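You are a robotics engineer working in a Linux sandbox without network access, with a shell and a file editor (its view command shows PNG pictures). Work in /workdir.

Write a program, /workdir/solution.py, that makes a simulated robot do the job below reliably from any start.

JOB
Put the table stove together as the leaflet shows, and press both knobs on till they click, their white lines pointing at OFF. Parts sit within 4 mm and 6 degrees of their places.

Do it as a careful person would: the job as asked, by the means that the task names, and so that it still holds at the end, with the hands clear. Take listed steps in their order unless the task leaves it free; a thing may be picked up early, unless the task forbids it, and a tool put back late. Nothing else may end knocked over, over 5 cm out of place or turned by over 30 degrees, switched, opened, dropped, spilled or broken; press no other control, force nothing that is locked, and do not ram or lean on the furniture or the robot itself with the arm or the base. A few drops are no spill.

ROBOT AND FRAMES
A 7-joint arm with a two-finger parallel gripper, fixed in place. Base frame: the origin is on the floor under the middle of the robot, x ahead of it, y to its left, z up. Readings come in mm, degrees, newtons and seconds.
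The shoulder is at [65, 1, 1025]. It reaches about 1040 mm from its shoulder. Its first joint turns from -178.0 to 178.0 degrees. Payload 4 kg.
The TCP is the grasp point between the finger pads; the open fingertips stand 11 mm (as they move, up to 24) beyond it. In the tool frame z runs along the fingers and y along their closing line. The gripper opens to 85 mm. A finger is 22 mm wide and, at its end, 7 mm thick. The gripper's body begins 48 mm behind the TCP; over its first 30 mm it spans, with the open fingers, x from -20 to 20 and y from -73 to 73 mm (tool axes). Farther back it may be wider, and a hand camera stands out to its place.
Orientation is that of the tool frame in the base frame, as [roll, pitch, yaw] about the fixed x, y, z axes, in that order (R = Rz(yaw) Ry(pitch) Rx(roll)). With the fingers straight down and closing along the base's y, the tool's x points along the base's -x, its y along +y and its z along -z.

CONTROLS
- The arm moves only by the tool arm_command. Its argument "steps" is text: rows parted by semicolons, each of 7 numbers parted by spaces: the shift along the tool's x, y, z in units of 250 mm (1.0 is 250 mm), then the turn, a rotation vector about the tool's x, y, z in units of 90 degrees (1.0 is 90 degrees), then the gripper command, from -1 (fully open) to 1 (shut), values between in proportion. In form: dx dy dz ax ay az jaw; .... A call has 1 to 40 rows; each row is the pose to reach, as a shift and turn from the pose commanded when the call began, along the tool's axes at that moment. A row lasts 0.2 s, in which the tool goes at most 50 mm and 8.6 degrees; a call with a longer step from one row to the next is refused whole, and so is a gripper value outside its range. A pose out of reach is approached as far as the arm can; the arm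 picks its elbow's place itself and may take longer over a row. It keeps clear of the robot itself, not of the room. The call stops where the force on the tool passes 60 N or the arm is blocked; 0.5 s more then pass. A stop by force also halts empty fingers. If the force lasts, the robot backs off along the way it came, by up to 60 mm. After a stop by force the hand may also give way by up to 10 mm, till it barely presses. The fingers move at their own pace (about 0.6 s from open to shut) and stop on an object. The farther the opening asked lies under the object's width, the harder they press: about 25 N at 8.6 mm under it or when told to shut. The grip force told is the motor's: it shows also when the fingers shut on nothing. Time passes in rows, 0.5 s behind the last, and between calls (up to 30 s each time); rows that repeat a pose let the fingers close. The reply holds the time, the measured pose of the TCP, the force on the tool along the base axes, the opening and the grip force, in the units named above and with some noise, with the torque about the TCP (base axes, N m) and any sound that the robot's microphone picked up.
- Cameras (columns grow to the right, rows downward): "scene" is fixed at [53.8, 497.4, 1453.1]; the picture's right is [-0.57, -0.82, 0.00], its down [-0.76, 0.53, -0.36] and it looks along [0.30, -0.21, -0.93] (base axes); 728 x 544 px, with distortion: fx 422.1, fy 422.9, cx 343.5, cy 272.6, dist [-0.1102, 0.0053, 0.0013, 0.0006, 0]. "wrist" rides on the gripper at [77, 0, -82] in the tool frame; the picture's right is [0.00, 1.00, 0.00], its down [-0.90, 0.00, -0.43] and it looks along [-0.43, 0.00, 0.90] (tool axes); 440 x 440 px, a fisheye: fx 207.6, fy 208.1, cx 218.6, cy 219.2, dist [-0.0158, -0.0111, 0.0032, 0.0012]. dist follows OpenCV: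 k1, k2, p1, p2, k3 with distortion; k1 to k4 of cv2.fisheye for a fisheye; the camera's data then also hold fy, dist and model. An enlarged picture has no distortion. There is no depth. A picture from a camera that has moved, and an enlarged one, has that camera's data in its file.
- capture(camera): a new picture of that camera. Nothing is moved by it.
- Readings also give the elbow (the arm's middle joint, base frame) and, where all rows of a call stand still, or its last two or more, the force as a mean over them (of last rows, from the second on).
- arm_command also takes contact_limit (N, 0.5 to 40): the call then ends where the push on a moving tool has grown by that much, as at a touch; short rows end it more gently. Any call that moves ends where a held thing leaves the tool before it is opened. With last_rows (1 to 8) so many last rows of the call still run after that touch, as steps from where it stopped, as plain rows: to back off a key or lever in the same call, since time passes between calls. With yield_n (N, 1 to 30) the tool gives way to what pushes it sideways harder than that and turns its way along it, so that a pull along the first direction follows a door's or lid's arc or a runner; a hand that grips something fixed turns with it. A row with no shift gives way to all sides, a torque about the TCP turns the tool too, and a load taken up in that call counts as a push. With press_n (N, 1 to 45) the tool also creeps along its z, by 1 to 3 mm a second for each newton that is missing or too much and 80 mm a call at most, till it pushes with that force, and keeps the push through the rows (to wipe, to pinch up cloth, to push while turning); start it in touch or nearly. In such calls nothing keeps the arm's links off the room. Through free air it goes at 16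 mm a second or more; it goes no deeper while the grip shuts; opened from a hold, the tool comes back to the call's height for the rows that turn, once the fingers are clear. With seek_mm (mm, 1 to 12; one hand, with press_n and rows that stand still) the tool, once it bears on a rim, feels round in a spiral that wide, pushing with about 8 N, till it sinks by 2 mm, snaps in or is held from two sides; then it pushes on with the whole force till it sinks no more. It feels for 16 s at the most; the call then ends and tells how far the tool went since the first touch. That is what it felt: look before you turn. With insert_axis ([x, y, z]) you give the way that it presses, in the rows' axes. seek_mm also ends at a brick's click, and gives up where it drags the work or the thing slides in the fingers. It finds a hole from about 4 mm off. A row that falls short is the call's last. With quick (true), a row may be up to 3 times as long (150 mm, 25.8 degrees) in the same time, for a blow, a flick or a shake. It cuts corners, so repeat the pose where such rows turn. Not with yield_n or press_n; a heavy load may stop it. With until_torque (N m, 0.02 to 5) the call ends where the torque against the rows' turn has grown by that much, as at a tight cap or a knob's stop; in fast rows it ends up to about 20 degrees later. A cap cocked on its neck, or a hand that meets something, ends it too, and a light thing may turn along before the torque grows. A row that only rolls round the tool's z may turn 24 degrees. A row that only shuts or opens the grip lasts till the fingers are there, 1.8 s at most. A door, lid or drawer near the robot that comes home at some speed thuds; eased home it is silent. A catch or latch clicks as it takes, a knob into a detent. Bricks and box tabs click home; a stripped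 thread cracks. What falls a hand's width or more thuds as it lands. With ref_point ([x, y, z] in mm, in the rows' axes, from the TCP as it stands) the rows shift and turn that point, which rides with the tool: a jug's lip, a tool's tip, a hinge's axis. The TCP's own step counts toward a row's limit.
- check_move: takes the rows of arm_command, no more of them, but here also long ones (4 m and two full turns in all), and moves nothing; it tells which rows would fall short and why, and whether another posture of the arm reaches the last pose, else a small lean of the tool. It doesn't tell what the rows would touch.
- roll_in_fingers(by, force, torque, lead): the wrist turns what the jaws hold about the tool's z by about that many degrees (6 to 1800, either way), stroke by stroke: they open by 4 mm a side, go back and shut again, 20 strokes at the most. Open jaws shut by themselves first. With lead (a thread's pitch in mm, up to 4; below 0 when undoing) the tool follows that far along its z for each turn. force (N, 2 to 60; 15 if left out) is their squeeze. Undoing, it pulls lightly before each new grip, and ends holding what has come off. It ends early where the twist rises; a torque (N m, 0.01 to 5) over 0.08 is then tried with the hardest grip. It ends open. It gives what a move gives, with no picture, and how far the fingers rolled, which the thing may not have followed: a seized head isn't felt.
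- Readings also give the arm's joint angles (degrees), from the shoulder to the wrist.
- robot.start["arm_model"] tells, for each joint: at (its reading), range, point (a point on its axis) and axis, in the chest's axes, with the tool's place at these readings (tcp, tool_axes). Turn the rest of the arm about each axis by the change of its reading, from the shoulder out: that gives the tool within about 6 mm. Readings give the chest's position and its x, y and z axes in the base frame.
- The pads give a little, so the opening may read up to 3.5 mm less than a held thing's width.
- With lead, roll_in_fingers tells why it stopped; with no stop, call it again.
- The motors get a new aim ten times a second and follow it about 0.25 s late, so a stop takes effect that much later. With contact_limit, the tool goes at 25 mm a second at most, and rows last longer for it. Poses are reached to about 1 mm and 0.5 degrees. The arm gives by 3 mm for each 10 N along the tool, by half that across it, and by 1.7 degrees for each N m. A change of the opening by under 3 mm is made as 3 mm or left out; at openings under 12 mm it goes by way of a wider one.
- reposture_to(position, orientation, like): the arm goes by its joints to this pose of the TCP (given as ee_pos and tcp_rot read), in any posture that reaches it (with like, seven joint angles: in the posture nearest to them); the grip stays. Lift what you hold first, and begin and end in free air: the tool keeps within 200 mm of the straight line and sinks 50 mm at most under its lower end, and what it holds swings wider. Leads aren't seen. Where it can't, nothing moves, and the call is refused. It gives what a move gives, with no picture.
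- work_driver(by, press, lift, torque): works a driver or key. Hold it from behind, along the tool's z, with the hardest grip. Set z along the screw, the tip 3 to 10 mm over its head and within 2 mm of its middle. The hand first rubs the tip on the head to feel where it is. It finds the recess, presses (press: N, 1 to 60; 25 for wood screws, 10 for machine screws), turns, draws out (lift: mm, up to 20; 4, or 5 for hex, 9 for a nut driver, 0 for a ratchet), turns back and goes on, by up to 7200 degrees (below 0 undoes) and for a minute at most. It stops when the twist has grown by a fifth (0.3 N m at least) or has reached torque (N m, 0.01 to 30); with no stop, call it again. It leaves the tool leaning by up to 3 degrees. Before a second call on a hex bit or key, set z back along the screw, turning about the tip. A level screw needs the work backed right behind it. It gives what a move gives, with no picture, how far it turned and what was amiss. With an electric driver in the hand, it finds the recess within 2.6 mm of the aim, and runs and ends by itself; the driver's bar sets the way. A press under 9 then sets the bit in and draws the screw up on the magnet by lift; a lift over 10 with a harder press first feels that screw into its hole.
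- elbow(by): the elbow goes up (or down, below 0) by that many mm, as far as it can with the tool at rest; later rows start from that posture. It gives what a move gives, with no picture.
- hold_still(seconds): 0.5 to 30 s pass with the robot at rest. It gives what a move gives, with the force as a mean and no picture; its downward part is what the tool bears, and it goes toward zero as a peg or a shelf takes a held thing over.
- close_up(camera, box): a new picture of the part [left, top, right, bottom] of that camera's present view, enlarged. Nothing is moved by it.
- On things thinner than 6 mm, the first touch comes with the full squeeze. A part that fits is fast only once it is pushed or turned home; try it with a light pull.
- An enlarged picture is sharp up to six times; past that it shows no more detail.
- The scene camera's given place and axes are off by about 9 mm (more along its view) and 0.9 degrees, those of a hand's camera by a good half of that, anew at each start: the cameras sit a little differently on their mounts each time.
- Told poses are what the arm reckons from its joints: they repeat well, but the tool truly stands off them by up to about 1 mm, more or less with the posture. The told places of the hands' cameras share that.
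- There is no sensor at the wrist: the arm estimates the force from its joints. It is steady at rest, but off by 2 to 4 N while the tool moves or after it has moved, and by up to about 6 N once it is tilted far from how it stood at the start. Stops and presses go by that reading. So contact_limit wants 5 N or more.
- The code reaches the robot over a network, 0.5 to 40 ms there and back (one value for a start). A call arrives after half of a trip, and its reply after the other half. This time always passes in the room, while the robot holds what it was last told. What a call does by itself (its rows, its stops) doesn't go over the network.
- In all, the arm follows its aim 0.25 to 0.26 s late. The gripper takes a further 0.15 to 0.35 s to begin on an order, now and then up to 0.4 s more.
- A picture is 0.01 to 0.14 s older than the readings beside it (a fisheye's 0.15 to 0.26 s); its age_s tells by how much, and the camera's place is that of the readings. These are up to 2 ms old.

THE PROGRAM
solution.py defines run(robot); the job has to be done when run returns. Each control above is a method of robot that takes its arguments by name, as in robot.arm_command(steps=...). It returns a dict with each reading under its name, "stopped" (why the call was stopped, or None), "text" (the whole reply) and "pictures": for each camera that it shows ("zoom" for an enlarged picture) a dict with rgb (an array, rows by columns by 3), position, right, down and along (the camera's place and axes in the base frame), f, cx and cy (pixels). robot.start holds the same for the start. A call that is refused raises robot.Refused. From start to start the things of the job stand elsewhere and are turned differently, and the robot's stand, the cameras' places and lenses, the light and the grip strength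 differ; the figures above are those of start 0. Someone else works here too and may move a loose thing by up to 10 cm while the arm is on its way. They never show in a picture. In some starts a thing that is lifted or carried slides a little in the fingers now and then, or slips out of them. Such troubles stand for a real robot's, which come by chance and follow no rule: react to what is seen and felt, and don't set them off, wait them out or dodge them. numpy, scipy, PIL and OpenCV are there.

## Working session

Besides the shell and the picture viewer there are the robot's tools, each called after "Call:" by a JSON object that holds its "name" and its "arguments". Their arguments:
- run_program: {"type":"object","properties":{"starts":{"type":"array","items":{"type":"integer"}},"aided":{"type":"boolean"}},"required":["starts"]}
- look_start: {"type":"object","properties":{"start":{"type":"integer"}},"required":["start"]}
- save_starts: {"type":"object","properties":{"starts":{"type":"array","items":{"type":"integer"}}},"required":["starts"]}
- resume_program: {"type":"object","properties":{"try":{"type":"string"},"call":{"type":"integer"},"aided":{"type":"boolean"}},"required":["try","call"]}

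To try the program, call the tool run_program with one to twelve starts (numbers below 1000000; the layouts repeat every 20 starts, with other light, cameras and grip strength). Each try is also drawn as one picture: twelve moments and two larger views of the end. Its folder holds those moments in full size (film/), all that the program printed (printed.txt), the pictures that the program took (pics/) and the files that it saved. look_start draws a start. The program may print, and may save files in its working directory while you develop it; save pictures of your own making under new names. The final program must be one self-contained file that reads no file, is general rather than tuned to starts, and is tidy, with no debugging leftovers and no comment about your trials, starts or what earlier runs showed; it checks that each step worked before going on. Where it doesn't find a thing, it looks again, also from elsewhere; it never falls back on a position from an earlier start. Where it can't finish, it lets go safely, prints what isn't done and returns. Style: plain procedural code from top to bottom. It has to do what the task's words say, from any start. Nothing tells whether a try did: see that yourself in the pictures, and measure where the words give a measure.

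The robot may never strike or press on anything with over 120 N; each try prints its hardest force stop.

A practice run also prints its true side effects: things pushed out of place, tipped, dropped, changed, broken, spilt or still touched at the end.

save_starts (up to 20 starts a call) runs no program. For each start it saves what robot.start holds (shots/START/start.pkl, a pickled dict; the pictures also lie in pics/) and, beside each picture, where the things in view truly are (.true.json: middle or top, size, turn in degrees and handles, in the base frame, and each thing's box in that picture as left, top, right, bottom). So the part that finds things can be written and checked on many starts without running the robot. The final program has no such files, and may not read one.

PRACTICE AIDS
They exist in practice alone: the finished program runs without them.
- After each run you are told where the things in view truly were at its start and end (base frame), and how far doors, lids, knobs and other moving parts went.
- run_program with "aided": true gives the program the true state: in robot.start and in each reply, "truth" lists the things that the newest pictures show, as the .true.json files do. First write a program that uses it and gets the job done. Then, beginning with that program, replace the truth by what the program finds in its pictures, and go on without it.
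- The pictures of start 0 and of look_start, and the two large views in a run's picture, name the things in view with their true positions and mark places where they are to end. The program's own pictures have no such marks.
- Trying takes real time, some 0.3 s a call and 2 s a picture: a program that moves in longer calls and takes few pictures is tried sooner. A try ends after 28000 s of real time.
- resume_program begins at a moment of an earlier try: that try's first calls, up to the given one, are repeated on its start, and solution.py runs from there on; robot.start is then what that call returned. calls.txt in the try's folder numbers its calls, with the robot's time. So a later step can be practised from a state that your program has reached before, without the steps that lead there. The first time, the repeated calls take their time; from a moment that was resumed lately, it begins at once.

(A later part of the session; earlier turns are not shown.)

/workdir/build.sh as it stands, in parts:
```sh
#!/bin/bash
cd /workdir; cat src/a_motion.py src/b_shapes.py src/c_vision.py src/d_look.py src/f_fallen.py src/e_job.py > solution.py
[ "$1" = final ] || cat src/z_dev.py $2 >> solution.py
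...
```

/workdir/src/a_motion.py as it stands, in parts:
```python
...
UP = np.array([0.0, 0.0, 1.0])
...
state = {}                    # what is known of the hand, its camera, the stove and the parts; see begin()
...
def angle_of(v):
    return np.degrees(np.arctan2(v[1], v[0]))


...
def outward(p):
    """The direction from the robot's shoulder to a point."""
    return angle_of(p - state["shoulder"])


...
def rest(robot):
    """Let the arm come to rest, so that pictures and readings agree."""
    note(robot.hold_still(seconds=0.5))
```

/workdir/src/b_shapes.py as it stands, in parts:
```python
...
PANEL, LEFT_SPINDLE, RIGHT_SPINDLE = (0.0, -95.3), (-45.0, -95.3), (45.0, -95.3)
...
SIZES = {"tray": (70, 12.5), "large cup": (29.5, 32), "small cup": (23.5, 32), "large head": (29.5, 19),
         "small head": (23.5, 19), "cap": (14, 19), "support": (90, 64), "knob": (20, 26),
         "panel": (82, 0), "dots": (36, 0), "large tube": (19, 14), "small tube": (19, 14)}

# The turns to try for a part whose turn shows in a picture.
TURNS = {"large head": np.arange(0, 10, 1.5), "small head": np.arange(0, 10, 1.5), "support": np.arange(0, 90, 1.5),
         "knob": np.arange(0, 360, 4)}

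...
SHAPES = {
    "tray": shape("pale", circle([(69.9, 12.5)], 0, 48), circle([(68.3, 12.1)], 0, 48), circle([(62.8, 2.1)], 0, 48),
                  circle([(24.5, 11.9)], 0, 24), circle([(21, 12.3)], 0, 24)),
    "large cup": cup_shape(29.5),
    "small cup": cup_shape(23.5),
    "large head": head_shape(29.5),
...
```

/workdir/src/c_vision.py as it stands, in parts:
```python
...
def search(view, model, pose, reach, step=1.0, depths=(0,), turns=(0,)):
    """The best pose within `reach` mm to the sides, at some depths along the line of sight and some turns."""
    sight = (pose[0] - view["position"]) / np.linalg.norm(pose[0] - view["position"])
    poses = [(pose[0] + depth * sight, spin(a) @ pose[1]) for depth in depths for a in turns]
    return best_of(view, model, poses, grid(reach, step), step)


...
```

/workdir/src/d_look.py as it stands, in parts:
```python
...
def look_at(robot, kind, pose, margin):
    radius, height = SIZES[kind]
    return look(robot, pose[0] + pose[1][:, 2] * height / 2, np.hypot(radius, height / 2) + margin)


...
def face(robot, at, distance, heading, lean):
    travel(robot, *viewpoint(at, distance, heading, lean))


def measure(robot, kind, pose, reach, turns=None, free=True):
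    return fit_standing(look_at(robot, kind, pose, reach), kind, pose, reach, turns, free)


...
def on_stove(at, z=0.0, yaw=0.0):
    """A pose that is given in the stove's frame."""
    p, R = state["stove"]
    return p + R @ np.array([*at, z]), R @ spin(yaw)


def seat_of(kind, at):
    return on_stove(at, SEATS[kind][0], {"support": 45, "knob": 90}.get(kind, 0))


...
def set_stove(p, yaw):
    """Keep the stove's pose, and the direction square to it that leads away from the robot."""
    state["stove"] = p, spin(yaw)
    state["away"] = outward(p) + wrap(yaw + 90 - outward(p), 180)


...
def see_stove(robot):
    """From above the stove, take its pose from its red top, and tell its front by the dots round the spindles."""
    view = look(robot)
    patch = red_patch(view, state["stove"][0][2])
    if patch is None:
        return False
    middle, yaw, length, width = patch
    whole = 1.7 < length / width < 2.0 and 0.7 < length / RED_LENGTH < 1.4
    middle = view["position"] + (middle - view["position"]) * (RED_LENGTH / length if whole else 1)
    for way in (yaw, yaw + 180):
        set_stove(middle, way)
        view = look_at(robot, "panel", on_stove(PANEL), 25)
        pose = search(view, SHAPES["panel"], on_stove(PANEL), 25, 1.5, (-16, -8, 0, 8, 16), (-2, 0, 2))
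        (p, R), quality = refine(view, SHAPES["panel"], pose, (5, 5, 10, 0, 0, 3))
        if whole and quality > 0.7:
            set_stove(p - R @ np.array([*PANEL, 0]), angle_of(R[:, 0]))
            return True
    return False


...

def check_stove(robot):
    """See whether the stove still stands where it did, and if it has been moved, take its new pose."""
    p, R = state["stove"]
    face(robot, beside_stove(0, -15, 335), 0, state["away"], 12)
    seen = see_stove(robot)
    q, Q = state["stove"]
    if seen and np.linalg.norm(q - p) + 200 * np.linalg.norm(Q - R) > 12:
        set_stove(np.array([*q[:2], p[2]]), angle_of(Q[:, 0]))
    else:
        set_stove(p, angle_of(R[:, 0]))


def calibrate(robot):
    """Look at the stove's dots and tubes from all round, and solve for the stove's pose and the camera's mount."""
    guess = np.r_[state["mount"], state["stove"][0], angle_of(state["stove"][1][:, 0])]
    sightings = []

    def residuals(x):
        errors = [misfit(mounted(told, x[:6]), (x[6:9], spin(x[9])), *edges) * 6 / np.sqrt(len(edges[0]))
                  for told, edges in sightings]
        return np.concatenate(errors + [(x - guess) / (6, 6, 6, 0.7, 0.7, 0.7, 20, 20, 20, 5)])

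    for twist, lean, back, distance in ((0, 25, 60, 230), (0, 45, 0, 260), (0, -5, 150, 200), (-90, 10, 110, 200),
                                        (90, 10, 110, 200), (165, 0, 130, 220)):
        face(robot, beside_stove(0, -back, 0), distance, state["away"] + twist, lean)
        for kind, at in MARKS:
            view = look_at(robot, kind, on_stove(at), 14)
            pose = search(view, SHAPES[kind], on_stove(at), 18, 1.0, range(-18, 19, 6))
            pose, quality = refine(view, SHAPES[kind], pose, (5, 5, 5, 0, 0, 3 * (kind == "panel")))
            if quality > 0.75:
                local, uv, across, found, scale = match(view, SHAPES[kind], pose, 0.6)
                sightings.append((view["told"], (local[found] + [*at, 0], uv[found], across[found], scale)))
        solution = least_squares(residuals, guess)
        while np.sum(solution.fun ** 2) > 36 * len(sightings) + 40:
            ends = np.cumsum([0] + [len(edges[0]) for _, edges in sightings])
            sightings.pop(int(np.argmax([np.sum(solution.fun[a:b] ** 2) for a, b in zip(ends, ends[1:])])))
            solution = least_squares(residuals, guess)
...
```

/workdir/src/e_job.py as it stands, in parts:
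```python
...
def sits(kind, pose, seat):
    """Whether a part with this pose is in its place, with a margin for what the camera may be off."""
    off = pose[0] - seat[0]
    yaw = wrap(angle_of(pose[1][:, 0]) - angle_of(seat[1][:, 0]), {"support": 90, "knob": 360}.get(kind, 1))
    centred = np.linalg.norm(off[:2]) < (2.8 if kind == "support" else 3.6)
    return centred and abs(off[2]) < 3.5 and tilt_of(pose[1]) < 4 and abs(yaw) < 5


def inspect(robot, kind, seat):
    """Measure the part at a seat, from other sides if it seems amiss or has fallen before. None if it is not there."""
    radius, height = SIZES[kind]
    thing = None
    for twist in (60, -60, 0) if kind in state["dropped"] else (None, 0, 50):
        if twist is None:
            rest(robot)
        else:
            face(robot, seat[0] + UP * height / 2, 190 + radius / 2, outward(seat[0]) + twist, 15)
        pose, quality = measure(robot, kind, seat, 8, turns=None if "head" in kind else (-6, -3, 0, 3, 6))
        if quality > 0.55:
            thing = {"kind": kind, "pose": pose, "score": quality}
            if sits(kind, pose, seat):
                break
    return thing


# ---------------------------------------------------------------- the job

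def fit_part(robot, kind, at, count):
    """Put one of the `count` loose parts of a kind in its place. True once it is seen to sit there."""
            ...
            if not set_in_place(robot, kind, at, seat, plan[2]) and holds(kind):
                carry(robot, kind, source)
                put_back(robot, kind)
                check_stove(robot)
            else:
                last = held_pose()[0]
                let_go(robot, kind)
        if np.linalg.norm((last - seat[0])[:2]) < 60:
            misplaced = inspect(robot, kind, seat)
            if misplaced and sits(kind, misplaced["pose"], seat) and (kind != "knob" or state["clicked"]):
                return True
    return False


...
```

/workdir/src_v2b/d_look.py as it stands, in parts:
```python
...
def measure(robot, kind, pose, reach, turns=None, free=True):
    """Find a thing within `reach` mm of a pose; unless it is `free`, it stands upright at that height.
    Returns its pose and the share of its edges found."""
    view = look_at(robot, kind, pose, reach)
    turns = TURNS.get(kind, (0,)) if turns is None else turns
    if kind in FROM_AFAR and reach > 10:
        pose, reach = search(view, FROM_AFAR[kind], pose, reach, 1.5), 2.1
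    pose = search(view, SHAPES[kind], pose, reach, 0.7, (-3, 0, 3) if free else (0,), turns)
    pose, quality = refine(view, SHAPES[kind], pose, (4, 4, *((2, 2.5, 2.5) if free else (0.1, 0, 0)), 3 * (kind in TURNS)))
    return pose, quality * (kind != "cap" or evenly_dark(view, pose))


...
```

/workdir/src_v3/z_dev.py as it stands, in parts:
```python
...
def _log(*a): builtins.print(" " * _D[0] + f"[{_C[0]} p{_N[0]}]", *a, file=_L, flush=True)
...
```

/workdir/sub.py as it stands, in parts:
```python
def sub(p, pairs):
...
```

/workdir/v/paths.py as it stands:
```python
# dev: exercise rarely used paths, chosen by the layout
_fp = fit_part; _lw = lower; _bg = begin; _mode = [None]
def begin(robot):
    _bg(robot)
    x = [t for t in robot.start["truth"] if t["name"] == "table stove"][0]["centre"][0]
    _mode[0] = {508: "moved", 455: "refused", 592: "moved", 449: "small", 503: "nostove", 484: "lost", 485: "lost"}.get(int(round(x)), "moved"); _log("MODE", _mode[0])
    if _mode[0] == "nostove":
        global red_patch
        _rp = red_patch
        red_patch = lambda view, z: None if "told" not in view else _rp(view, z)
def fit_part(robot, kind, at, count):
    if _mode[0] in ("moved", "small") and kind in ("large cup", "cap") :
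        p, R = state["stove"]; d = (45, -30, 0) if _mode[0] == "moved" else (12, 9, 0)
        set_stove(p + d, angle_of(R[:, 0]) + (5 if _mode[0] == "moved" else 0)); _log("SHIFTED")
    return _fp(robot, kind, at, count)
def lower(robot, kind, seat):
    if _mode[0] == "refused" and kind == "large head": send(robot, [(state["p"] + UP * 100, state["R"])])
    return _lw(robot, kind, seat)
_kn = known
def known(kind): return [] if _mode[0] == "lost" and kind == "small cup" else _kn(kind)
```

```bash
cd /workdir && for s in 0 14; do echo "== $s"; grep -n -A42 -m1 SHIFTED runs/026_start$s/log.txt | cut -c1-175; done; echo == 5; grep -n "check_stove\|see_stove\|SHIFTED\|inspect\|fit_part\|set_in_place" runs/026_start5/log.txt | cut -c1-150 | head -60
```

```text
== 0
43:[130 p40] SHIFTED
44-[130 p40] > fit_part (large cup (-135.00 29.70) 1)
45- [130 p40] plan_grip  -> (79.17 3 54.53) 
46- [135 p41] look_around  -> None support[258, 852]0.69 support[908, 299]0.68 small head[436, 222]0.76 large head[258, 423]0.73 knob[393, 293]0.75 knob[328, 349]0.75 cap[288,
47- [136 p42] measure (large cup [174.1 528.2 739.5]y0.0t0.0 12) -> ([173.3 527.7 739.1]y-0.0t0.3 0.94) 
48- [136 p42] plan_grip  -> (79.17 3 54.53) 
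49-  [140 p43] measure (large cup [173.3 527.7 739.1]y-0.0t0.3 4) -> ([173.1 528.  739.2]y-0.0t0.3 0.94) 
50-  [148 p44] check_hold  -> True [-1.1  0.8 35.8] tilt [-0.6 -0.4 -0. ] q 0.88 gap 58.9
51- [148 p44] take  -> True 
52-  [152 p45] check_hold  -> True [-0.6  1.4 36.1] tilt [ 0.2 -0.3  0. ] q 0.92 gap 58.9
53-  [153 p46] measure (large tube [463.5 566.6 809.5]y-40.8t0.0 6) -> ([460.6 563.8 809.5]y-40.8t0.0 0.23) 
54-  [157 p47] check_hold  -> True [-0.3  1.  36.2] tilt [-0.2 -0.1 -0. ] q 0.94 gap 58.9
55-  [158 p48] measure (large tube [463.5 566.6 809.5]y-40.8t0.0 31) -> ([463.8 567.3 809.5]y-40.8t0.0 0.20) 
56- [158 p48] set_in_place  -> False 
57- [164 p48] put_back  -> None 
58-  [170 p51] see_stove () -> False [451.  539.  809.5]y-45.0t0.0
59- [170 p51] check_stove () -> None [546.2 455.8 809.5]y-40.8t0.0
60-  [174 p53] measure (large cup [174.1 529.4 739.5]y0.0t0.0 3) -> ([174.1 528.3 739.5]y0.0t0.0 0.95) 
61-  [175 p54] measure (large cup [256.6 424.4 739.5]y0.0t0.0 3) -> ([253.6 422.3 739.5]y0.0t0.0 0.30) 
62-  [176 p55] measure (large cup [279.1 673.9 739.5]y0.0t0.0 3) -> ([278.6 674.2 739.5]y0.0t0.0 0.25) 
63- [176 p55] look_around  -> None large cup[174, 528]1.25 support[258, 852]0.69 support[908, 299]0.68 small head[436, 222]0.76 large head[256, 424]0.74 knob[393, 293]0.75 cap
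64- [176 p55] plan_grip  -> (79.17 3 54.53) 
65- [180 p56] look_around  -> None support[258, 852]0.69 support[908, 299]0.68 small head[436, 222]0.76 large head[256, 424]0.74 knob[393, 293]0.75 cap[287, 690]0.74 knob[328,
66- [181 p57] measure (large cup [174.1 528.3 739.5]y0.0t0.0 12) -> ([173.6 528.9 739.5]y-0.0t0.2 0.94) 
67- [181 p57] plan_grip  -> (79.17 3 54.53) 
68-  [185 p58] measure (large cup [173.6 528.9 739.5]y-0.0t0.2 4) -> ([173.7 529.  739.6]y2.0t0.1 0.94) 
69-  [196 p59] check_hold  -> True [-0.4  0.8 35.7] tilt [ 0. -0.  0.] q 0.90 gap 58.9
70- [196 p59] take  -> True 
71-  [200 p60] check_hold  -> True [-0.3  0.9 35.7] tilt [-0.2  0.1 -0. ] q 0.93 gap 58.9
72-  [201 p61] measure (large tube [463.5 566.6 809.5]y-40.8t0.0 6) -> ([460.6 564.4 809.5]y-40.8t0.0 0.33) 
73-  [205 p62] check_hold  -> True [-0.1  1.2 35.9] tilt [-0.1  0.1 -0. ] q 0.97 gap 58.9
74-  [206 p63] measure (large tube [463.5 566.6 809.5]y-40.8t0.0 31) -> ([462.5 565.9 809.5]y-40.8t0.0 0.14) 
75- [206 p63] set_in_place  -> False 
76- [212 p63] put_back  -> None 
77-  [218 p66] see_stove () -> False [452.  538.  809.5]y-45.0t0.0
78- [218 p66] check_stove () -> None [546.2 455.8 809.5]y-40.8t0.0
79-  [222 p68] measure (large cup [173.9 528.6 739.5]y0.0t0.0 3) -> ([173.7 527.3 739.5]y0.0t0.0 0.97) 
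80-  [223 p69] measure (large cup [254.9 424.6 739.5]y0.0t0.0 3) -> ([253.3 422.2 739.5]y0.0t0.0 0.35) 
81-  [224 p70] measure (large cup [279.9 674.6 739.5]y0.0t0.0 3) -> ([278.6 674.  739.5]y0.0t0.0 0.26) 
82- [224 p70] look_around  -> None large cup[174, 527]1.27 support[258, 852]0.69 support[908, 299]0.68 large head[256, 425]0.74 small head[436, 222]0.76 knob[393, 293]0.75 cap
83- [224 p70] plan_grip  -> (79.17 3 54.53) 
84- [228 p71] look_around  -> None support[258, 852]0.69 support[908, 299]0.68 large head[256, 425]0.74 small head[436, 222]0.76 knob[393, 293]0.75 cap[287, 689]0.73 knob[329,
85- [229 p72] measure (large cup [173.7 527.3 739.5]y0.0t0.0 12) -> ([172.9 527.7 738.9]y-0.0t0.3 0.94) 
== 14
43:[130 p40] SHIFTED
44-[130 p40] > fit_part (large cup (-135.00 29.70) 1)
45- [130 p40] plan_grip  -> (76.38 18 66.16) 
46- [135 p41] look_around  -> None support[164, 873]0.76 support[887, 324]0.71 large head[245, 485]0.79 cap[92, 612]0.83 small head[602, 251]0.75 knob[377, 404]0.75 knob[395, 
47- [136 p42] measure (large cup [123.1 550.3 740.4]y0.0t0.0 12) -> ([123.4 549.1 740.4]y0.0t0.2 0.98) 
48- [136 p42] plan_grip  -> (76.38 18 66.16) 
49-  [140 p43] measure (large cup [123.4 549.1 740.4]y0.0t0.2 4) -> ([123.3 549.1 740.1]y-2.0t0.2 0.96) 
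50-  [149 p44] check_hold  -> True [-5.5 -0.3 37.9] tilt [0.2 0.1 0.1] q 0.97 gap 58.9
51- [149 p44] take  -> True 
52-  [153 p45] check_hold  -> True [-5.7 -0.3 37.9] tilt [ 0.2 -0.2  0.1] q 0.93 gap 58.9
53-  [154 p46] measure (large tube [375.7 714.4 810.4]y-43.6t0.0 6) -> ([369.  707.7 810.4]y-43.6t0.0 0.34) 
54-  [158 p47] check_hold  -> True [-5.4 -0.2 38. ] tilt [-0.1  0.2 -0. ] q 0.92 gap 58.9
55-  [159 p48] measure (large tube [375.7 714.4 810.4]y-43.6t0.0 31) -> ([364.  705.5 810.4]y-43.6t0.0 0.83) 
56-  [165 p48] lower  -> -0.14 [364.6 706.2 812.2] F[-2.9 -2.9  4.7]
57- [165 p48] set_in_place  -> True 
58-  [169 p49] measure (large cup [375.7 714.4 812.4]y-43.6t0.0 8) -> ([367.4 710.6 812.6]y-43.6t0.9 0.30) 
59-  [173 p50] measure (large cup [375.7 714.4 812.4]y-43.6t0.0 8) -> ([367.4 710.5 812.3]y-40.6t0.3 0.33) 
60-  [177 p51] measure (large cup [375.7 714.4 812.4]y-43.6t0.0 8) -> ([367.  709.  816.3]y-43.6t0.1 0.29) 
61- [177 p51] inspect  -> None 
62-  [181 p53] measure (large cup [545.2 528.5 810.4]y0.0t0.0 3) -> ([544.9 525.6 810.4]y0.0t0.0 0.36) 
63- [181 p53] look_around  -> None support[164, 873]0.76 support[887, 324]0.71 large head[245, 485]0.79 cap[92, 612]0.83 small head[602, 251]0.75 knob[377, 404]0.75 knob[395, 
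64- [184 p54] look_around  -> None support[164, 873]0.76 support[887, 324]0.71 large head[245, 485]0.79 cap[92, 612]0.83 small head[602, 251]0.75 knob[377, 404]0.75 knob[395, 
65-  [188 p56] measure (large cup [239.  491.3 740.4]y0.0t0.0 3) -> ([236.7 491.9 740.4]y0.0t0.0 0.24) 
66- [188 p56] look_around  -> None support[887, 324]0.71 support[163, 871]0.68 cap[93, 613]0.84 large head[245, 485]0.79 small head[602, 251]0.75 knob[377, 404]0.75 knob[395, 
67-  [192 p58] measure (large cup [247.1 482.8 740.4]y0.0t0.0 3) -> ([247.7 481.3 740.4]y0.0t0.0 0.44) 
68-  [193 p59] measure (large cup [106.1 599.3 740.4]y0.0t0.0 3) -> ([106.6 598.4 740.4]y0.0t0.0 0.14) 
69-  [194 p60] measure (large cup [476.1 251.8 740.4]y0.0t0.0 3) -> ([477.4 248.5 740.4]y0.0t0.0 0.26) 
70- [194 p60] look_around  -> None support[887, 324]0.71 support[163, 871]0.68 large head[245, 485]0.80 cap[93, 613]0.84 small head[602, 251]0.75 knob[377, 404]0.75 small cup[
71-  [198 p62] measure (large cup [497.8 228.9 740.4]y0.0t0.0 3) -> ([497.9 227.5 740.4]y0.0t0.0 0.40) 
72-  [199 p63] measure (large cup [394.3 391.4 740.4]y0.0t0.0 3) -> ([395.5 387.8 740.4]y0.0t0.0 0.20) 
73-  [200 p64] measure (large cup [400.8 274.4 740.4]y0.0t0.0 3) -> ([399.2 272.2 740.4]y0.0t0.0 0.21) 
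74- [200 p64] look_around  -> None support[887, 324]0.71 support[163, 871]0.68 large head[245, 485]0.80 cap[93, 613]0.84 small head[601, 250]0.77 knob[377, 404]0.75 knob[394, 
75-  [204 p66] measure (large cup [565.8 511.2 810.4]y0.0t0.0 3) -> ([568.3 507.8 810.4]y0.0t0.0 0.33) 
76-  [205 p67] measure (large cup [606.8 264.7 740.4]y0.0t0.0 3) -> ([609.2 262.7 740.4]y0.0t0.0 0.23) 
77- [205 p67] look_around  -> None support[885, 326]0.71 support[163, 871]0.68 large head[245, 485]0.80 cap[93, 613]0.84 small head[602, 251]0.75 knob[377, 404]0.75 knob[394, 
78-  [209 p69] measure (large cup [552.7 521.3 810.4]y0.0t0.0 3) -> ([553.8 519.1 810.4]y0.0t0.0 0.20) 
79-  [210 p70] measure (large cup [544.2 356.3 810.4]y0.0t0.0 3) -> ([547.3 354.5 810.4]y0.0t0.0 0.21) 
80-  [211 p71] measure (large cup [262.7 498.3 740.4]y0.0t0.0 3) -> ([266.4 498.  740.4]y0.0t0.0 0.23) 
81- [211 p71] look_around  -> None support[885, 326]0.71 support[163, 871]0.68 large head[245, 485]0.80 cap[93, 613]0.84 small head[602, 251]0.75 knob[394, 287]0.69 small cup[
82-  [215 p73] measure (large cup [241.  483.8 740.4]y0.0t0.0 3) -> ([237.6 482.2 740.4]y0.0t0.0 0.24) 
83- [215 p73] look_around  -> None support[885, 326]0.71 support[163, 871]0.68 cap[93, 612]0.84 large head[243, 486]0.77 small head[602, 251]0.75 knob[394, 287]0.69 small cup[
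84-  [219 p75] measure (large cup [498.1 229.5 740.4]y0.0t0.0 3) -> ([497.9 228.3 740.4]y0.0t0.0 0.40) 
85-  [220 p76] measure (large cup [248.1 481.5 740.4]y0.0t0.0 3) -> ([249.3 480.6 740.4]y0.0t0.0 0.32) 
== 5
3:[5 p2] see_stove () -> True [595.7 446.7 802.3]y137.0t0.0
13:[60 p25] > fit_part (tray (-135.00 29.70) 2)
24: [87 p31] set_in_place  -> True 
26: [91 p32] inspect  -> <tray [678.7 335.6 811.2]y140.4t0.2 s0.95> 
27:[91 p32] fit_part  -> True 
28:[91 p32] > fit_part (tray (135.00 29.70) 1)
39: [122 p38] set_in_place  -> True 
41: [126 p39] inspect  -> <tray [480.2 518.6 811.2]y131.4t0.3 s0.96> 
42:[126 p39] fit_part  -> True 
43:[126 p39] SHIFTED
44:[126 p39] > fit_part (large cup (-135.00 29.70) 1)
56: [157 p47] set_in_place  -> False 
58:  [168 p49] see_stove () -> True [599.5 447.5 811.3]y137.4t0.0
59: [168 p49] check_stove () -> None [599.5 447.5 811.4]y137.4t0.0
117: [282 p99] set_in_place  -> False 
164: [397 p135] set_in_place  -> True 
166: [403 p136] inspect  -> <large cup [678.7 334.8 813. ]y131.4t0.4 s0.97> 
167:[403 p136] fit_part  -> True 
168:[403 p136] > fit_part (small cup (135.00 29.70) 1)
179: [434 p142] set_in_place  -> True 
181: [438 p143] inspect  -> <small cup [479.8 518.  813.3]y134.4t0.3 s0.99> 
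182:[438 p143] fit_part  -> True 
183:[438 p143] > fit_part (large head (-135.00 29.70) 1)
198: [480 p153] set_in_place  -> True 
200: [484 p154] inspect  -> <large head [679.5 335.5 839.5]y141.9t0.1 s0.99> 
201:[484 p154] fit_part  -> True 
202:[484 p154] > fit_part (small head (135.00 29.70) 1)
213: [515 p160] set_in_place  -> True 
215: [519 p161] inspect  -> <small head [480.2 517.6 839.8]y143.4t0.1 s0.99> 
216:[519 p161] fit_part  -> True 
217:[519 p161] SHIFTED
218:[519 p161] > fit_part (cap (-135.00 29.70) 1)
334: [821 p275] set_in_place  -> False 
336:  [833 p278] see_stove () -> False [537.2 506.3 811.4]y-42.9t0.0
337: [833 p278] check_stove () -> None [644.5 417.5 811.4]y142.4t0.0
353: [869 p290] set_in_place  -> False 
355:  [881 p293] see_stove () -> False [536.9 506.4 811.4]y-42.6t0.0
356: [881 p293] check_stove () -> None [644.5 417.5 811.4]y142.4t0.0
372: [914 p305] set_in_place  -> False 
374:  [926 p308] see_stove () -> False [537.  506.  811.4]y-42.5t0.0
375: [926 p308] check_stove () -> None [644.5 417.5 811.4]y142.4t0.0
391: [961 p320] set_in_place  -> False 
393:  [973 p323] see_stove () -> False [537.  506.4 811.4]y-42.7t0.0
394: [973 p323] check_stove () -> None [644.5 417.5 811.4]y142.4t0.0
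407: [998 p331] set_in_place  -> False 
423: [1036 p343] set_in_place  -> False 
425:  [1048 p346] see_stove () -> False [535.8 507.2 811.4]y-42.6t0.0
426: [1048 p346] check_stove () -> None [644.5 417.5 811.4]y142.4t0.0
442: [1081 p358] set_in_place  -> False 
444:  [1093 p361] see_stove () -> False [535.9 507.  811.4]y-42.7t0.0
445: [1093 p361] check_stove () -> None [644.5 417.5 811.4]y142.4t0.0
457:[1120 p368] fit_part  -> False 
```

```bash
cd /workdir && python3 - <<'P'
from sub import sub
sub('src/b_shapes.py',[('''# The turns to try for a part whose turn shows in a picture.''','''# The turns to try for a thing whose turn shows in a picture.'''),
('''         "knob": np.arange(0, 360, 4)}''','''         "knob": np.arange(0, 360, 4), "panel": (-2, 0, 2)}''')])
sub('src/d_look.py',[
(('def check_stove(','def calibrate('),'''def check_stove(robot):
    """See by its dots whether the stove has been moved. If so, take its new pose and return True."""
    before = on_stove(PANEL)
    face(robot, before[0], 300, state["away"], 15)
    pose = search(look_at(robot, "panel", before, 100), SHAPES["panel"], before, 100, 2.0, turns=range(-21, 22, 3))
    face(robot, pose[0], 200, state["away"], 15)
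    (p, R), quality = measure(robot, "panel", pose, 5, free=False)
    moved = quality > 0.75 and np.linalg.norm(p - before[0]) + 100 * np.linalg.norm(R - before[1]) > 3
    if moved:
        set_stove(p - R @ np.array([*PANEL, 0]), angle_of(R[:, 0]))
    return moved


'''),
('(-16, -8, 0, 8, 16), (-2, 0, 2))','(-16, -8, 0, 8, 16), TURNS["panel"])'),
('3 * (kind == "panel")','3 * (kind in TURNS)'),
])
sub('src/e_job.py',[
('''            misplaced = inspect(robot, kind, seat)
            if misplaced and sits(kind, misplaced["pose"], seat) and (kind != "knob" or state["clicked"]):
                return True
''','''            seated, misplaced = inspect(robot, kind, seat)
            if not seated and check_stove(robot):
                seated, misplaced = inspect(robot, kind, seat_of(kind, at))
            if seated and (kind != "knob" or state["clicked"]):
                return True
'''),
(('def inspect(','\n\n# ---------------------------------------------------------------- the job'),'''def inspect(robot, kind, seat):
    """Measure the part at a seat, from other sides if it seems amiss or has fallen before.
    Returns whether it sits, and the part as seen, or None if it is not there."""
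    radius, height = SIZES[kind]
    thing = None
    for twist in (60, -60, 0) if kind in state["dropped"] else (None, 0, 50):
        if twist is None:
            rest(robot)
        else:
            face(robot, seat[0] + UP * height / 2, 190 + radius / 2, outward(seat[0]) + twist, 15)
        pose, quality = measure(robot, kind, seat, 8, turns=None if "head" in kind else (-6, -3, 0, 3, 6))
        if quality > 0.55:
            thing = {"kind": kind, "pose": pose, "score": quality}
            if sits(kind, pose, seat):
                return True, thing
    return False, thing
'''),
])
sub('v/paths.py',[('{508: "moved", 455: "refused", 592: "moved", 449: "small", 503: "nostove", 484: "lost", 485: "lost"}','{508: "moved", 455: "tiny", 592: "moved", 449: "small", 503: "small", 484: "tiny", 485: "tiny"}'),
(('    if _mode[0] in ("moved", "small")','    return _fp'),'''    if _mode[0] in ("moved", "small", "tiny") and kind in ("large cup", "cap", "support", "knob") and count == 1:
        p, R = state["stove"]; d = {"moved": (45, -30, 0), "small": (12, 9, 0), "tiny": (4, 2.5, 0)}[_mode[0]]
        set_stove(p + d, angle_of(R[:, 0]) + (5 if _mode[0] == "moved" else 0)); _log("SHIFTED")
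''')])
P
sed -i 's/inspect  -> None/inspect  -> (False/' rep.sh; ./build.sh dev v/paths.py; grep -n -A32 "^def fit_part" src/e_job.py
```

```text
1487 solution.py
326:def fit_part(robot, kind, at, count):
327-    """Put one of the `count` loose parts of a kind in its place. True once it is seen to sit there."""
328-    last = misplaced = None
329-    state["clicked"] = False
330-    for _ in range(9):
331-        seat = seat_of(kind, at)
332-        choice = [misplaced] if misplaced else seek_part(robot, kind, count, last)
333-        if not choice:
334-            return False
335-        thing = min(choice, key=lambda thing: np.linalg.norm(thing["pose"][0] - seat[0]))
336-        last = thing["pose"][0]
337-        thing, plan = approach(robot, thing, seat)
338-        misplaced = None
339-        if thing is None:
340-            continue
341-        if take(robot, thing, plan):
342-            source = thing["pose"][0], level(held_pose()[1])
343-            if not set_in_place(robot, kind, at, seat, plan[2]) and holds(kind):
344-                carry(robot, kind, source)
345-                put_back(robot, kind)
346-                check_stove(robot)
347-            else:
348-                last = held_pose()[0]
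349-                let_go(robot, kind)
350-        if np.linalg.norm((last - seat[0])[:2]) < 60:
351-            seated, misplaced = inspect(robot, kind, seat)
352-            if not seated and check_stove(robot):
353-                seated, misplaced = inspect(robot, kind, seat_of(kind, at))
354-            if seated and (kind != "knob" or state["clicked"]):
355-                return True
356-    return False
357-
358-
```

Call:
{"name": "run_program", "arguments": {"starts": [0,2,5,14], "aided": true}}

```text
start 0: the program ran to its end; ended at 567 s after 547 calls; force stops 0; side effects: none; picture: runs/027_start0/film.png
truly, at the start (base frame, mm): table stove middle [508.0, 479.0, 782.0], turned -46.0 degrees; drip tray middle [117.0, 695.0, 746.0], turned -61.0 degrees; large burner cup middle [173.0, 529.0, 756.0], turned 41.0 degrees; large burner head middle [257.0, 424.0, 749.0], turned -8.0 degrees; pan support middle [256.0, 853.0, 772.0], turned 63.0 degrees; drip tray middle [677.0, 94.0, 746.0], turned 42.0 degrees; small burner cup middle [504.0, 183.0, 756.0], turned 35.0 degrees; small burner head middle [433.0, 224.0, 749.0], turned -37.0 degrees; pan support middle [908.0, 300.0, 772.0], turned 52.0 degrees; simmer cap middle [286.0, 691.0, 749.0], turned -103.0 degrees; stove knob middle [328.0, 349.0, 753.0], turned 32.0 degrees; stove knob middle [393.0, 293.0, 753.0], turned 82.0 degrees
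truly, at the end (base frame, mm): table stove middle [508.0, 479.0, 782.0], turned -46.0 degrees; drip tray middle [428.0, 605.0, 816.0], turned -92.0 degrees; large burner cup middle [428.0, 604.0, 828.0], turned 24.0 degrees; large burner head middle [428.0, 603.0, 847.0], turned -10.0 degrees; pan support middle [256.0, 853.0, 772.0], turned 63.0 degrees; drip tray middle [616.0, 411.0, 816.0], turned 63.0 degrees; small burner cup middle [616.0, 411.0, 828.0], turned 43.0 degrees; small burner head middle [617.0, 410.0, 847.0], turned -30.0 degrees; pan support middle [908.0, 300.0, 772.0], turned 52.0 degrees; simmer cap middle [286.0, 691.0, 749.0], turned -103.0 degrees; stove knob middle [328.0, 349.0, 753.0], turned 32.0 degrees; stove knob middle [393.0, 293.0, 753.0], turned 82.0 degrees; stove leaflet middle [765.0, 670.0, 873.0], turned -48.0 degrees
Not done: cap, support, support, knob, knob

start 2: the program ran to its end; ended at 579 s after 519 calls; force stops 0; side effects: none; picture: runs/027_start2/film.png
truly, at the start (base frame, mm): table stove middle [455.0, 521.0, 782.0], turned -52.0 degrees; drip tray middle [-27.0, 720.0, 746.0], turned -144.0 degrees; large burner cup middle [82.0, 563.0, 756.0], turned -86.0 degrees; large burner head middle [164.0, 476.0, 749.0], turned -63.0 degrees; pan support middle [214.0, 857.0, 772.0], turned -27.0 degrees; drip tray middle [631.0, 18.0, 746.0], turned -9.0 degrees; small burner cup middle [540.0, 133.0, 756.0], turned 158.0 degrees; small burner head middle [407.0, 263.0, 749.0], turned -45.0 degrees; pan support middle [828.0, 237.0, 772.0], turned 154.0 degrees; simmer cap middle [205.0, 413.0, 749.0], turned -61.0 degrees; stove knob middle [259.0, 345.0, 753.0], turned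 -153.0 degrees; stove knob middle [329.0, 309.0, 753.0], turned -75.0 degrees
truly, at the end (base frame, mm): table stove middle [455.0, 521.0, 782.0], turned -52.0 degrees; drip tray middle [390.0, 654.0, 816.0], turned -148.0 degrees; large burner cup middle [390.0, 655.0, 828.0], turned -106.0 degrees; large burner head middle [391.0, 655.0, 847.0], turned -82.0 degrees; pan support middle [389.0, 654.0, 842.0], turned -53.0 degrees; drip tray middle [555.0, 440.0, 816.0], turned 10.0 degrees; small burner cup middle [554.0, 440.0, 828.0], turned 178.0 degrees; small burner head middle [554.0, 439.0, 847.0], turned -40.0 degrees; pan support middle [556.0, 440.0, 842.0], turned -143.0 degrees; simmer cap middle [392.0, 655.0, 858.0], turned -64.0 degrees; stove knob middle [345.0, 507.0, 824.0], turned -52.0 degrees; stove knob middle [400.0, 436.0, 824.0], turned -52.0 degrees; stove leaflet middle [674.0, 720.0, 873.0], turned -47.0 degrees
The stove is put together, with both knobs at OFF.

start 5: the program ran to its end; ended at 798 s after 670 calls; force stops 0; side effects: none; picture: runs/027_start5/film.png
truly, at the start (base frame, mm): table stove middle [592.0, 456.0, 782.0], turned 137.0 degrees; drip tray middle [121.0, 649.0, 746.0], turned -33.0 degrees; large burner cup middle [240.0, 503.0, 756.0], turned 66.0 degrees; large burner head middle [290.0, 417.0, 749.0], turned -65.0 degrees; pan support middle [375.0, 810.0, 772.0], turned 64.0 degrees; drip tray middle [767.0, 69.0, 746.0], turned -108.0 degrees; small burner cup middle [374.0, 279.0, 756.0], turned 137.0 degrees; small burner head middle [475.0, 197.0, 749.0], turned -91.0 degrees; pan support middle [927.0, 211.0, 772.0], turned 61.0 degrees; simmer cap middle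 [432.0, 308.0, 749.0], turned -138.0 degrees; stove knob middle [392.0, 378.0, 753.0], turned 130.0 degrees; stove knob middle [532.0, 246.0, 753.0], turned -60.0 degrees
truly, at the end (base frame, mm): table stove middle [592.0, 456.0, 782.0], turned 137.0 degrees; drip tray middle [480.0, 518.0, 816.0], turned -45.0 degrees; large burner cup middle [679.0, 335.0, 828.0], turned 17.0 degrees; large burner head middle [679.0, 335.0, 847.0], turned -99.0 degrees; pan support middle [481.0, 518.0, 842.0], turned 47.0 degrees; drip tray middle [679.0, 334.0, 816.0], turned -81.0 degrees; small burner cup middle [480.0, 519.0, 828.0], turned 141.0 degrees; small burner head middle [481.0, 519.0, 847.0], turned -72.0 degrees; pan support middle [679.0, 335.0, 842.0], turned 47.0 degrees; simmer cap middle [679.0, 336.0, 858.0], turned -141.0 degrees; stove knob middle [631.0, 549.0, 824.0], turned 137.0 degrees; stove knob middle [697.0, 488.0, 824.0], turned 135.0 degrees; stove leaflet middle [791.0, 670.0, 873.0], turned -53.0 degrees
The stove is put together, with both knobs at OFF.

start 14: the program ran to its end; ended at 479 s after 370 calls; force stops 0; side effects: ts cup large on the floor; picture: runs/027_start14/film.png
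truly, at the start (base frame, mm): table stove middle [449.0, 584.0, 782.0], turned -44.0 degrees; drip tray middle [-20.0, 711.0, 746.0], turned -119.0 degrees; large burner cup middle [124.0, 550.0, 756.0], turned -142.0 degrees; large burner head middle [245.0, 485.0, 749.0], turned -50.0 degrees; pan support middle [165.0, 872.0, 772.0], turned -115.0 degrees; drip tray middle [710.0, 114.0, 746.0], turned -149.0 degrees; small burner cup middle [498.0, 228.0, 756.0], turned -157.0 degrees; small burner head middle [602.0, 250.0, 749.0], turned -14.0 degrees; pan support middle [886.0, 324.0, 772.0], turned 96.0 degrees; simmer cap middle [93.0, 612.0, 749.0], turned 56.0 degrees; stove knob middle [377.0, 403.0, 753.0], turned 127.0 degrees; stove knob middle [396.0, 287.0, 753.0], turned 155.0 degrees
truly, at the end (base frame, mm): table stove middle [449.0, 584.0, 782.0], turned -44.0 degrees; drip tray middle [365.0, 707.0, 816.0], turned -145.0 degrees; large burner head middle [245.0, 485.0, 749.0], turned -50.0 degrees; pan support middle [165.0, 872.0, 772.0], turned -115.0 degrees; drip tray middle [560.0, 519.0, 816.0], turned -119.0 degrees; small burner cup middle [498.0, 228.0, 756.0], turned -157.0 degrees; small burner head middle [602.0, 250.0, 749.0], turned -14.0 degrees; pan support middle [886.0, 324.0, 772.0], turned 96.0 degrees; simmer cap middle [93.0, 612.0, 749.0], turned 56.0 degrees; stove knob middle [377.0, 403.0, 753.0], turned 127.0 degrees; stove knob middle [396.0, 287.0, 753.0], turned 155.0 degrees; stove leaflet middle [753.0, 719.0, 873.0], turned -51.0 degrees
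Not done: large cup, small cup, large head, small head, cap, support, support, knob, knob
```

```bash
cd /workdir && echo "== 14"; grep -n -A46 -m1 SHIFTED runs/027_start14/log.txt | cut -c1-200; echo == 0;  grep -n -A40 "> fit_part (cap" runs/027_start0/log.txt | cut -c1-170; grep -h "check_stove\|measure (panel" runs/027_start*/log.txt | cut -c1-150
```

```text
== 14
51:[139 p45] SHIFTED
52-[139 p45] > fit_part (large cup (-135.00 29.70) 1)
53- [139 p45] plan_grip  -> (76.24 18 66.13) 
54- [144 p46] look_around  -> None support[164, 872]0.76 support[886, 325]0.70 large head[245, 485]0.79 cap[92, 612]0.82 small head[602, 251]0.76 knob[377, 404]0.73 knob[396, 288]0.70 large cup[122, 5
55- [145 p47] measure (large cup [122.9 549.6 739.9]y0.0t0.0 12) -> ([123.4 549.2 739.7]y0.0t0.3 0.99) 
56- [145 p47] plan_grip  -> (76.24 18 66.13) 
57-  [149 p48] measure (large cup [123.4 549.2 739.7]y0.0t0.3 4) -> ([123.3 549.2 739.9]y-2.0t0.3 0.97) 
58-  [157 p49] check_hold  -> True [-6.2 -0.5 38.5] tilt [ 0.4 -0.1  0.1] q 0.95 gap 58.9
59- [157 p49] take  -> True 
60-  [158 p49] STOP stopped in row 5: the held thing left the tool; the commanded pose is now the measured one  [121.3 543.2 879.4] [-3.6 -1.5  0.9] 40.0
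61- [158 p49] set_in_place  -> False 
62- [159 p49] text  : thud, thud [121.4 543.2 879.1] [-4.2 -1.   0.9] 74.4
63-  [164 p51] measure (large cup [240.5 483.1 739.9]y0.0t0.0 3) -> ([239.5 483.3 739.9]y0.0t0.0 0.27) 
64-  [165 p52] measure (large cup [294.  649.6 809.9]y0.0t0.0 3) -> ([289.2 650.2 809.9]y0.0t0.0 0.28) 
65-  [166 p53] measure (large cup [ 94.  603.1 739.9]y0.0t0.0 3) -> ([ 93.9 600.9 739.9]y0.0t0.0 0.17) 
66- [166 p53] look_around  -> None support[164, 872]0.76 support[886, 325]0.70 cap[93, 612]0.83 large head[242, 486]0.77 small head[602, 251]0.76 knob[377, 404]0.73 knob[396, 288]0.70 small cup[497, 2
67-  [173 p60] fit_lying (large cup [121.3 543.2 739.9]) -> ([109.3 555.9 767.7]y-96.0t50.0 0.00) 
68-  [173 p60] fit_lying (large cup [245.9 486.  739.9]) -> ([244.9 484.3 747.7]y-179.7t179.6 0.78) 
69-  [177 p61] fit_lying (large cup [245.9 486.  739.9]) -> ([245.3 484.4 746.9]y-172.7t178.9 0.78) 
70-  [177 p61] stands_at  -> True 
71-  [177 p61] stands_at  -> True 
72-  [177 p61] fit_lying (large cup [ 58.4 344.  739.9]) -> ([ 56.  344.  767.7]y139.7t50.0 0.56) 
73-  [177 p61] fit_lying (large cup [199.9 657.5 739.9]) -> ([205.3 667.4 768. ]y45.5t51.3 0.50) 
74-  [177 p61] fit_lying (large cup [294.9 567.5 739.9]) -> ([301.2 575.5 768.3]y46.9t51.3 0.43) 
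75-  [177 p61] fit_lying (large cup [130.9 254.  739.9]) -> ([126.1 256.6 769.4]y108.5t90.0 0.53) 
76- [177 p61] find_fallen (large cup) -> None 
77-  [182 p63] measure (large cup [240.3 485.6 739.9]y0.0t0.0 3) -> ([239.5 483.7 739.9]y0.0t0.0 0.28) 
78-  [183 p64] measure (large cup [289.8 654.1 809.9]y0.0t0.0 3) -> ([290.2 655.2 809.9]y0.0t0.0 0.29) 
79- [183 p64] look_around  -> None support[164, 872]0.76 support[886, 325]0.70 cap[93, 612]0.86 large head[243, 486]0.76 small head[602, 251]0.76 knob[377, 404]0.73 knob[396, 288]0.70 small cup[497, 2
80-  [190 p71] fit_lying (large cup [121.3 543.2 739.9]) -> ([119.2 543.2 767.7]y-111.0t50.0 0.00) 
81-  [190 p71] fit_lying (large cup [245.4 485.2 739.9]) -> ([245.1 484.3 747. ]y-177.0t179.4 0.78) 
82-  [194 p72] fit_lying (large cup [245.4 485.2 739.9]) -> ([245.  484.5 747.1]y172.9t178.8 0.78) 
83-  [194 p72] stands_at  -> True 
84-  [194 p72] stands_at  -> True 
85-  [194 p72] fit_lying (large cup [ 55.9 347.2 739.9]) -> ([ 58.6 347.2 767.7]y25.5t47.9 0.58) 
86-  [194 p72] fit_lying (large cup [309.4 607.7 739.9]) -> ([313.9 619.5 767.7]y42.7t53.4 0.63) 
87-  [194 p72] fit_lying (large cup [197.9 658.2 739.9]) -> ([202.2 662.7 767.7]y44.7t51.0 0.42) 
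88-  [194 p72] fit_lying (large cup [310.9 547.7 739.9]) -> ([318.2 551.1 767.6]y44.5t50.4 0.39) 
89- [194 p72] find_fallen (large cup) -> None 
90-  [199 p74] measure (large cup [358.8 715.9 809.9]y0.0t0.0 3) -> ([359.8 713.4 809.9]y0.0t0.0 0.28) 
91- [199 p74] look_around  -> None support[164, 872]0.76 support[886, 325]0.70 cap[93, 612]0.86 large head[243, 486]0.76 small head[602, 251]0.76 knob[377, 404]0.73 knob[396, 288]0.70 small cup[497, 2
92-  [205 p80] fit_lying (large cup [294.8 771.9 809.9]) -> ([291.8 769.6 837.7]y-38.6t49.9 0.43) 
93-  [205 p80] fit_lying (large cup [169.8 771.4 739.9]) -> ([168.2 778.2 769.4]y169.5t89.7 0.36) 
94-  [205 p80] fit_lying (large cup [102.3 945.9 739.9]) -> ([107.3 943.  769.7]y-160.5t88.1 0.39) 
95-  [205 p80] fit_lying (large cup [363.3 701.9 809.9]) -> ([361.  706.1 840.8]y149.1t91.1 0.35) 
96-  [205 p80] fit_lying (large cup [153.8 827.9 739.9]) -> ([167.4 823.  769.4]y94.2t83.4 0.33) 
97- [205 p80] find_fallen (large cup) -> None 
== 0
124:[318 p82] > fit_part (cap (-135.00 29.70) 1)
125- [318 p82] plan_grip  -> (79.20 6 54.54) 
126- [322 p83] look_around  -> None support[258, 853]0.71 support[907, 299]0.68 knob[395, 292]0.73 cap[287, 691]0.75 knob[328, 349]0.68
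127- [323 p84] measure (cap [286.6 690.  739.5]y0.0t0.0 12) -> ([286.6 690.1 738.4]y0.0t0.2 0.94) 
128- [323 p84] plan_grip  -> (79.20 6 54.54) 
129-  [327 p85] measure (cap [286.6 690.1 738.4]y0.0t0.2 4) -> ([286.5 690.1 739.1]y2.0t0.5 0.95) 
130- [332 p85] take  -> False 
131-  [337 p87] measure (cap [287.6 690.2 739.5]y0.0t0.0 3) -> ([286.8 689.8 739.5]y0.0t0.0 0.70) 
132-  [338 p88] measure (cap [406.6 610.2 809.5]y0.0t0.0 3) -> ([407.1 613.3 809.5]y0.0t0.0 0.41) 
133-  [339 p89] measure (cap [451.6 596.7 809.5]y0.0t0.0 3) -> ([450.8 594.8 809.5]y0.0t0.0 0.00) 
134- [339 p89] look_around  -> None support[907, 299]0.68 support[258, 852]0.66 knob[395, 292]0.73 knob[328, 349]0.68
135-  [343 p91] measure (cap [287.2 690.4 739.5]y0.0t0.0 3) -> ([286.8 690.  739.5]y0.0t0.0 1.00) 
136-  [344 p92] measure (cap [408.2 611.9 809.5]y0.0t0.0 3) -> ([408.3 615.2 809.5]y0.0t0.0 0.00) 
137-  [345 p93] measure (cap [458.7 586.9 809.5]y0.0t0.0 3) -> ([460.3 585.9 809.5]y0.0t0.0 0.00) 
138- [345 p93] look_around  -> None cap[287, 690]1.30 support[907, 299]0.68 support[258, 852]0.68 knob[395, 292]0.73 knob[328, 349]0.68
139- [345 p93] plan_grip  -> (79.20 6 54.54) 
140- [349 p94] look_around  -> None support[258, 853]0.70 support[907, 299]0.68 cap[287, 691]0.76 knob[395, 292]0.73 knob[328, 349]0.68
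141- [350 p95] measure (cap [286.8 690.  739.5]y0.0t0.0 12) -> ([286.3 690.1 739.1]y-0.0t0.1 0.92) 
142- [350 p95] plan_grip  -> (79.20 6 54.54) 
143-  [354 p96] measure (cap [286.3 690.1 739.1]y-0.0t0.1 4) -> ([286.4 689.9 739. ]y2.0t0.6 0.92) 
144- [359 p96] take  -> False 
145-  [364 p98] measure (cap [287.5 691.1 739.5]y0.0t0.0 3) -> ([287.1 690.  739.5]y0.0t0.0 0.67) 
146-  [365 p99] measure (cap [407.  611.1 809.5]y0.0t0.0 3) -> ([407.5 613.  809.5]y0.0t0.0 0.33) 
147-  [366 p100] measure (cap [452.  596.6 809.5]y0.0t0.0 3) -> ([451.3 594.9 809.5]y0.0t0.0 0.00) 
148- [366 p100] look_around  -> None support[907, 299]0.68 support[258, 852]0.66 knob[395, 292]0.73 knob[328, 349]0.68
149-  [370 p102] measure (cap [287.1 690.6 739.5]y0.0t0.0 3) -> ([286.7 689.8 739.5]y0.0t0.0 1.00) 
150-  [371 p103] measure (cap [449.6 593.1 809.5]y0.0t0.0 3) -> ([450.5 592.7 809.5]y0.0t0.0 0.00) 
151-  [372 p104] measure (cap [408.6 614.6 809.5]y0.0t0.0 3) -> ([408.6 616.2 809.5]y0.0t0.0 0.00) 
152- [372 p104] look_around  -> None cap[287, 690]1.30 support[257, 852]0.69 support[907, 299]0.68 knob[395, 292]0.73 knob[328, 349]0.68
153- [372 p104] plan_grip  -> (79.20 6 54.54) 
154- [376 p105] look_around  -> None support[257, 853]0.70 support[907, 299]0.68 knob[395, 292]0.73 cap[287, 691]0.75 knob[328, 349]0.68
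155- [377 p106] measure (cap [286.7 689.8 739.5]y0.0t0.0 12) -> ([286.8 690.  738.6]y-0.0t0.2 0.95) 
156- [377 p106] plan_grip  -> (79.20 6 54.54) 
157-  [381 p107] measure (cap [286.8 690.  738.6]y-0.0t0.2 4) -> ([286.6 689.9 739.2]y2.0t0.6 0.97) 
158- [386 p107] take  -> False 
159-  [391 p109] measure (cap [286.9 690.9 739.5]y0.0t0.0 3) -> ([286.9 690.  739.5]y0.0t0.0 0.73) 
160-  [392 p110] measure (cap [405.9 610.4 809.5]y0.0t0.0 3) -> ([407.3 613.3 809.5]y0.0t0.0 0.39) 
161-  [393 p111] measure (cap [451.9 596.9 809.5]y0.0t0.0 3) -> ([450.9 594.7 809.5]y0.0t0.0 0.00) 
162- [393 p111] look_around  -> None support[907, 299]0.68 support[257, 852]0.66 knob[395, 292]0.73 knob[328, 349]0.68
163-  [397 p113] measure (cap [287.  691.4 739.5]y0.0t0.0 3) -> ([286.9 690.  739.5]y0.0t0.0 1.00) 
164-  [398 p114] measure (cap [450.5 591.9 809.5]y0.0t0.0 3) -> ([449.3 589.8 809.5]y0.0t0.0 0.00) 
  [173 p50] measure (panel [433.9 419.8 809.5]y-46.8t0.0 5) -> ([432.9 419.6 809.5]y-45.8t0.0 1.00) 
 [173 p50] check_stove () -> True [501.2 486.  809.5]y-45.8t0.0
  [175 p51] measure (panel [373.  472.2 811.1]y-52.9t0.0 5) -> ([373.3 471.8 811.1]y-52.9t0.0 1.00) 
 [175 p51] check_stove () -> True [449.3 529.2 811.1]y-52.9t0.0
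  [324 p84] measure (panel [373.3 472.3 811.1]y-52.9t0.0 5) -> ([373.  471.5 811.2]y-52.9t0.0 1.00) 
 [324 p84] check_stove () -> True [449.  529.  811.2]y-52.9t0.0
  [453 p111] measure (panel [373.  472.  811.2]y-52.9t0.0 5) -> ([373.2 471.5 811.2]y-52.9t0.0 1.00) 
 [453 p111] check_stove () -> True [449.2 528.9 811.2]y-52.9t0.0
  [514 p123] measure (panel [373.2 472.  811.2]y-52.9t0.0 5) -> ([373.3 471.3 811.2]y-52.9t0.0 1.00) 
 [514 p123] check_stove () -> True [449.4 528.7 811.2]y-52.9t0.0
  [165 p49] measure (panel [664.8 517.6 811.6]y136.3t0.0 5) -> ([664.3 517.7 811.6]y137.3t0.0 1.00) 
 [165 p49] check_stove () -> True [599.6 447.7 811.6]y137.3t0.0
  [352 p91] measure (panel [664.9 519.1 811.6]y136.3t0.0 5) -> ([664.3 517.8 811.6]y137.3t0.0 1.00) 
 [352 p91] check_stove () -> True [599.6 447.8 811.6]y137.3t0.0
  [480 p128] measure (panel [664.9 519.2 811.6]y136.3t0.0 5) -> ([664.5 518.  811.7]y137.3t0.0 1.00) 
 [480 p128] check_stove () -> True [599.8 447.9 811.7]y137.3t0.0
  [612 p155] measure (panel [665.1 519.3 811.7]y136.3t0.0 5) -> ([664.4 518.  811.8]y137.3t0.0 1.00) 
 [612 p155] check_stove () -> True [599.7 448.  811.8]y137.3t0.0
```

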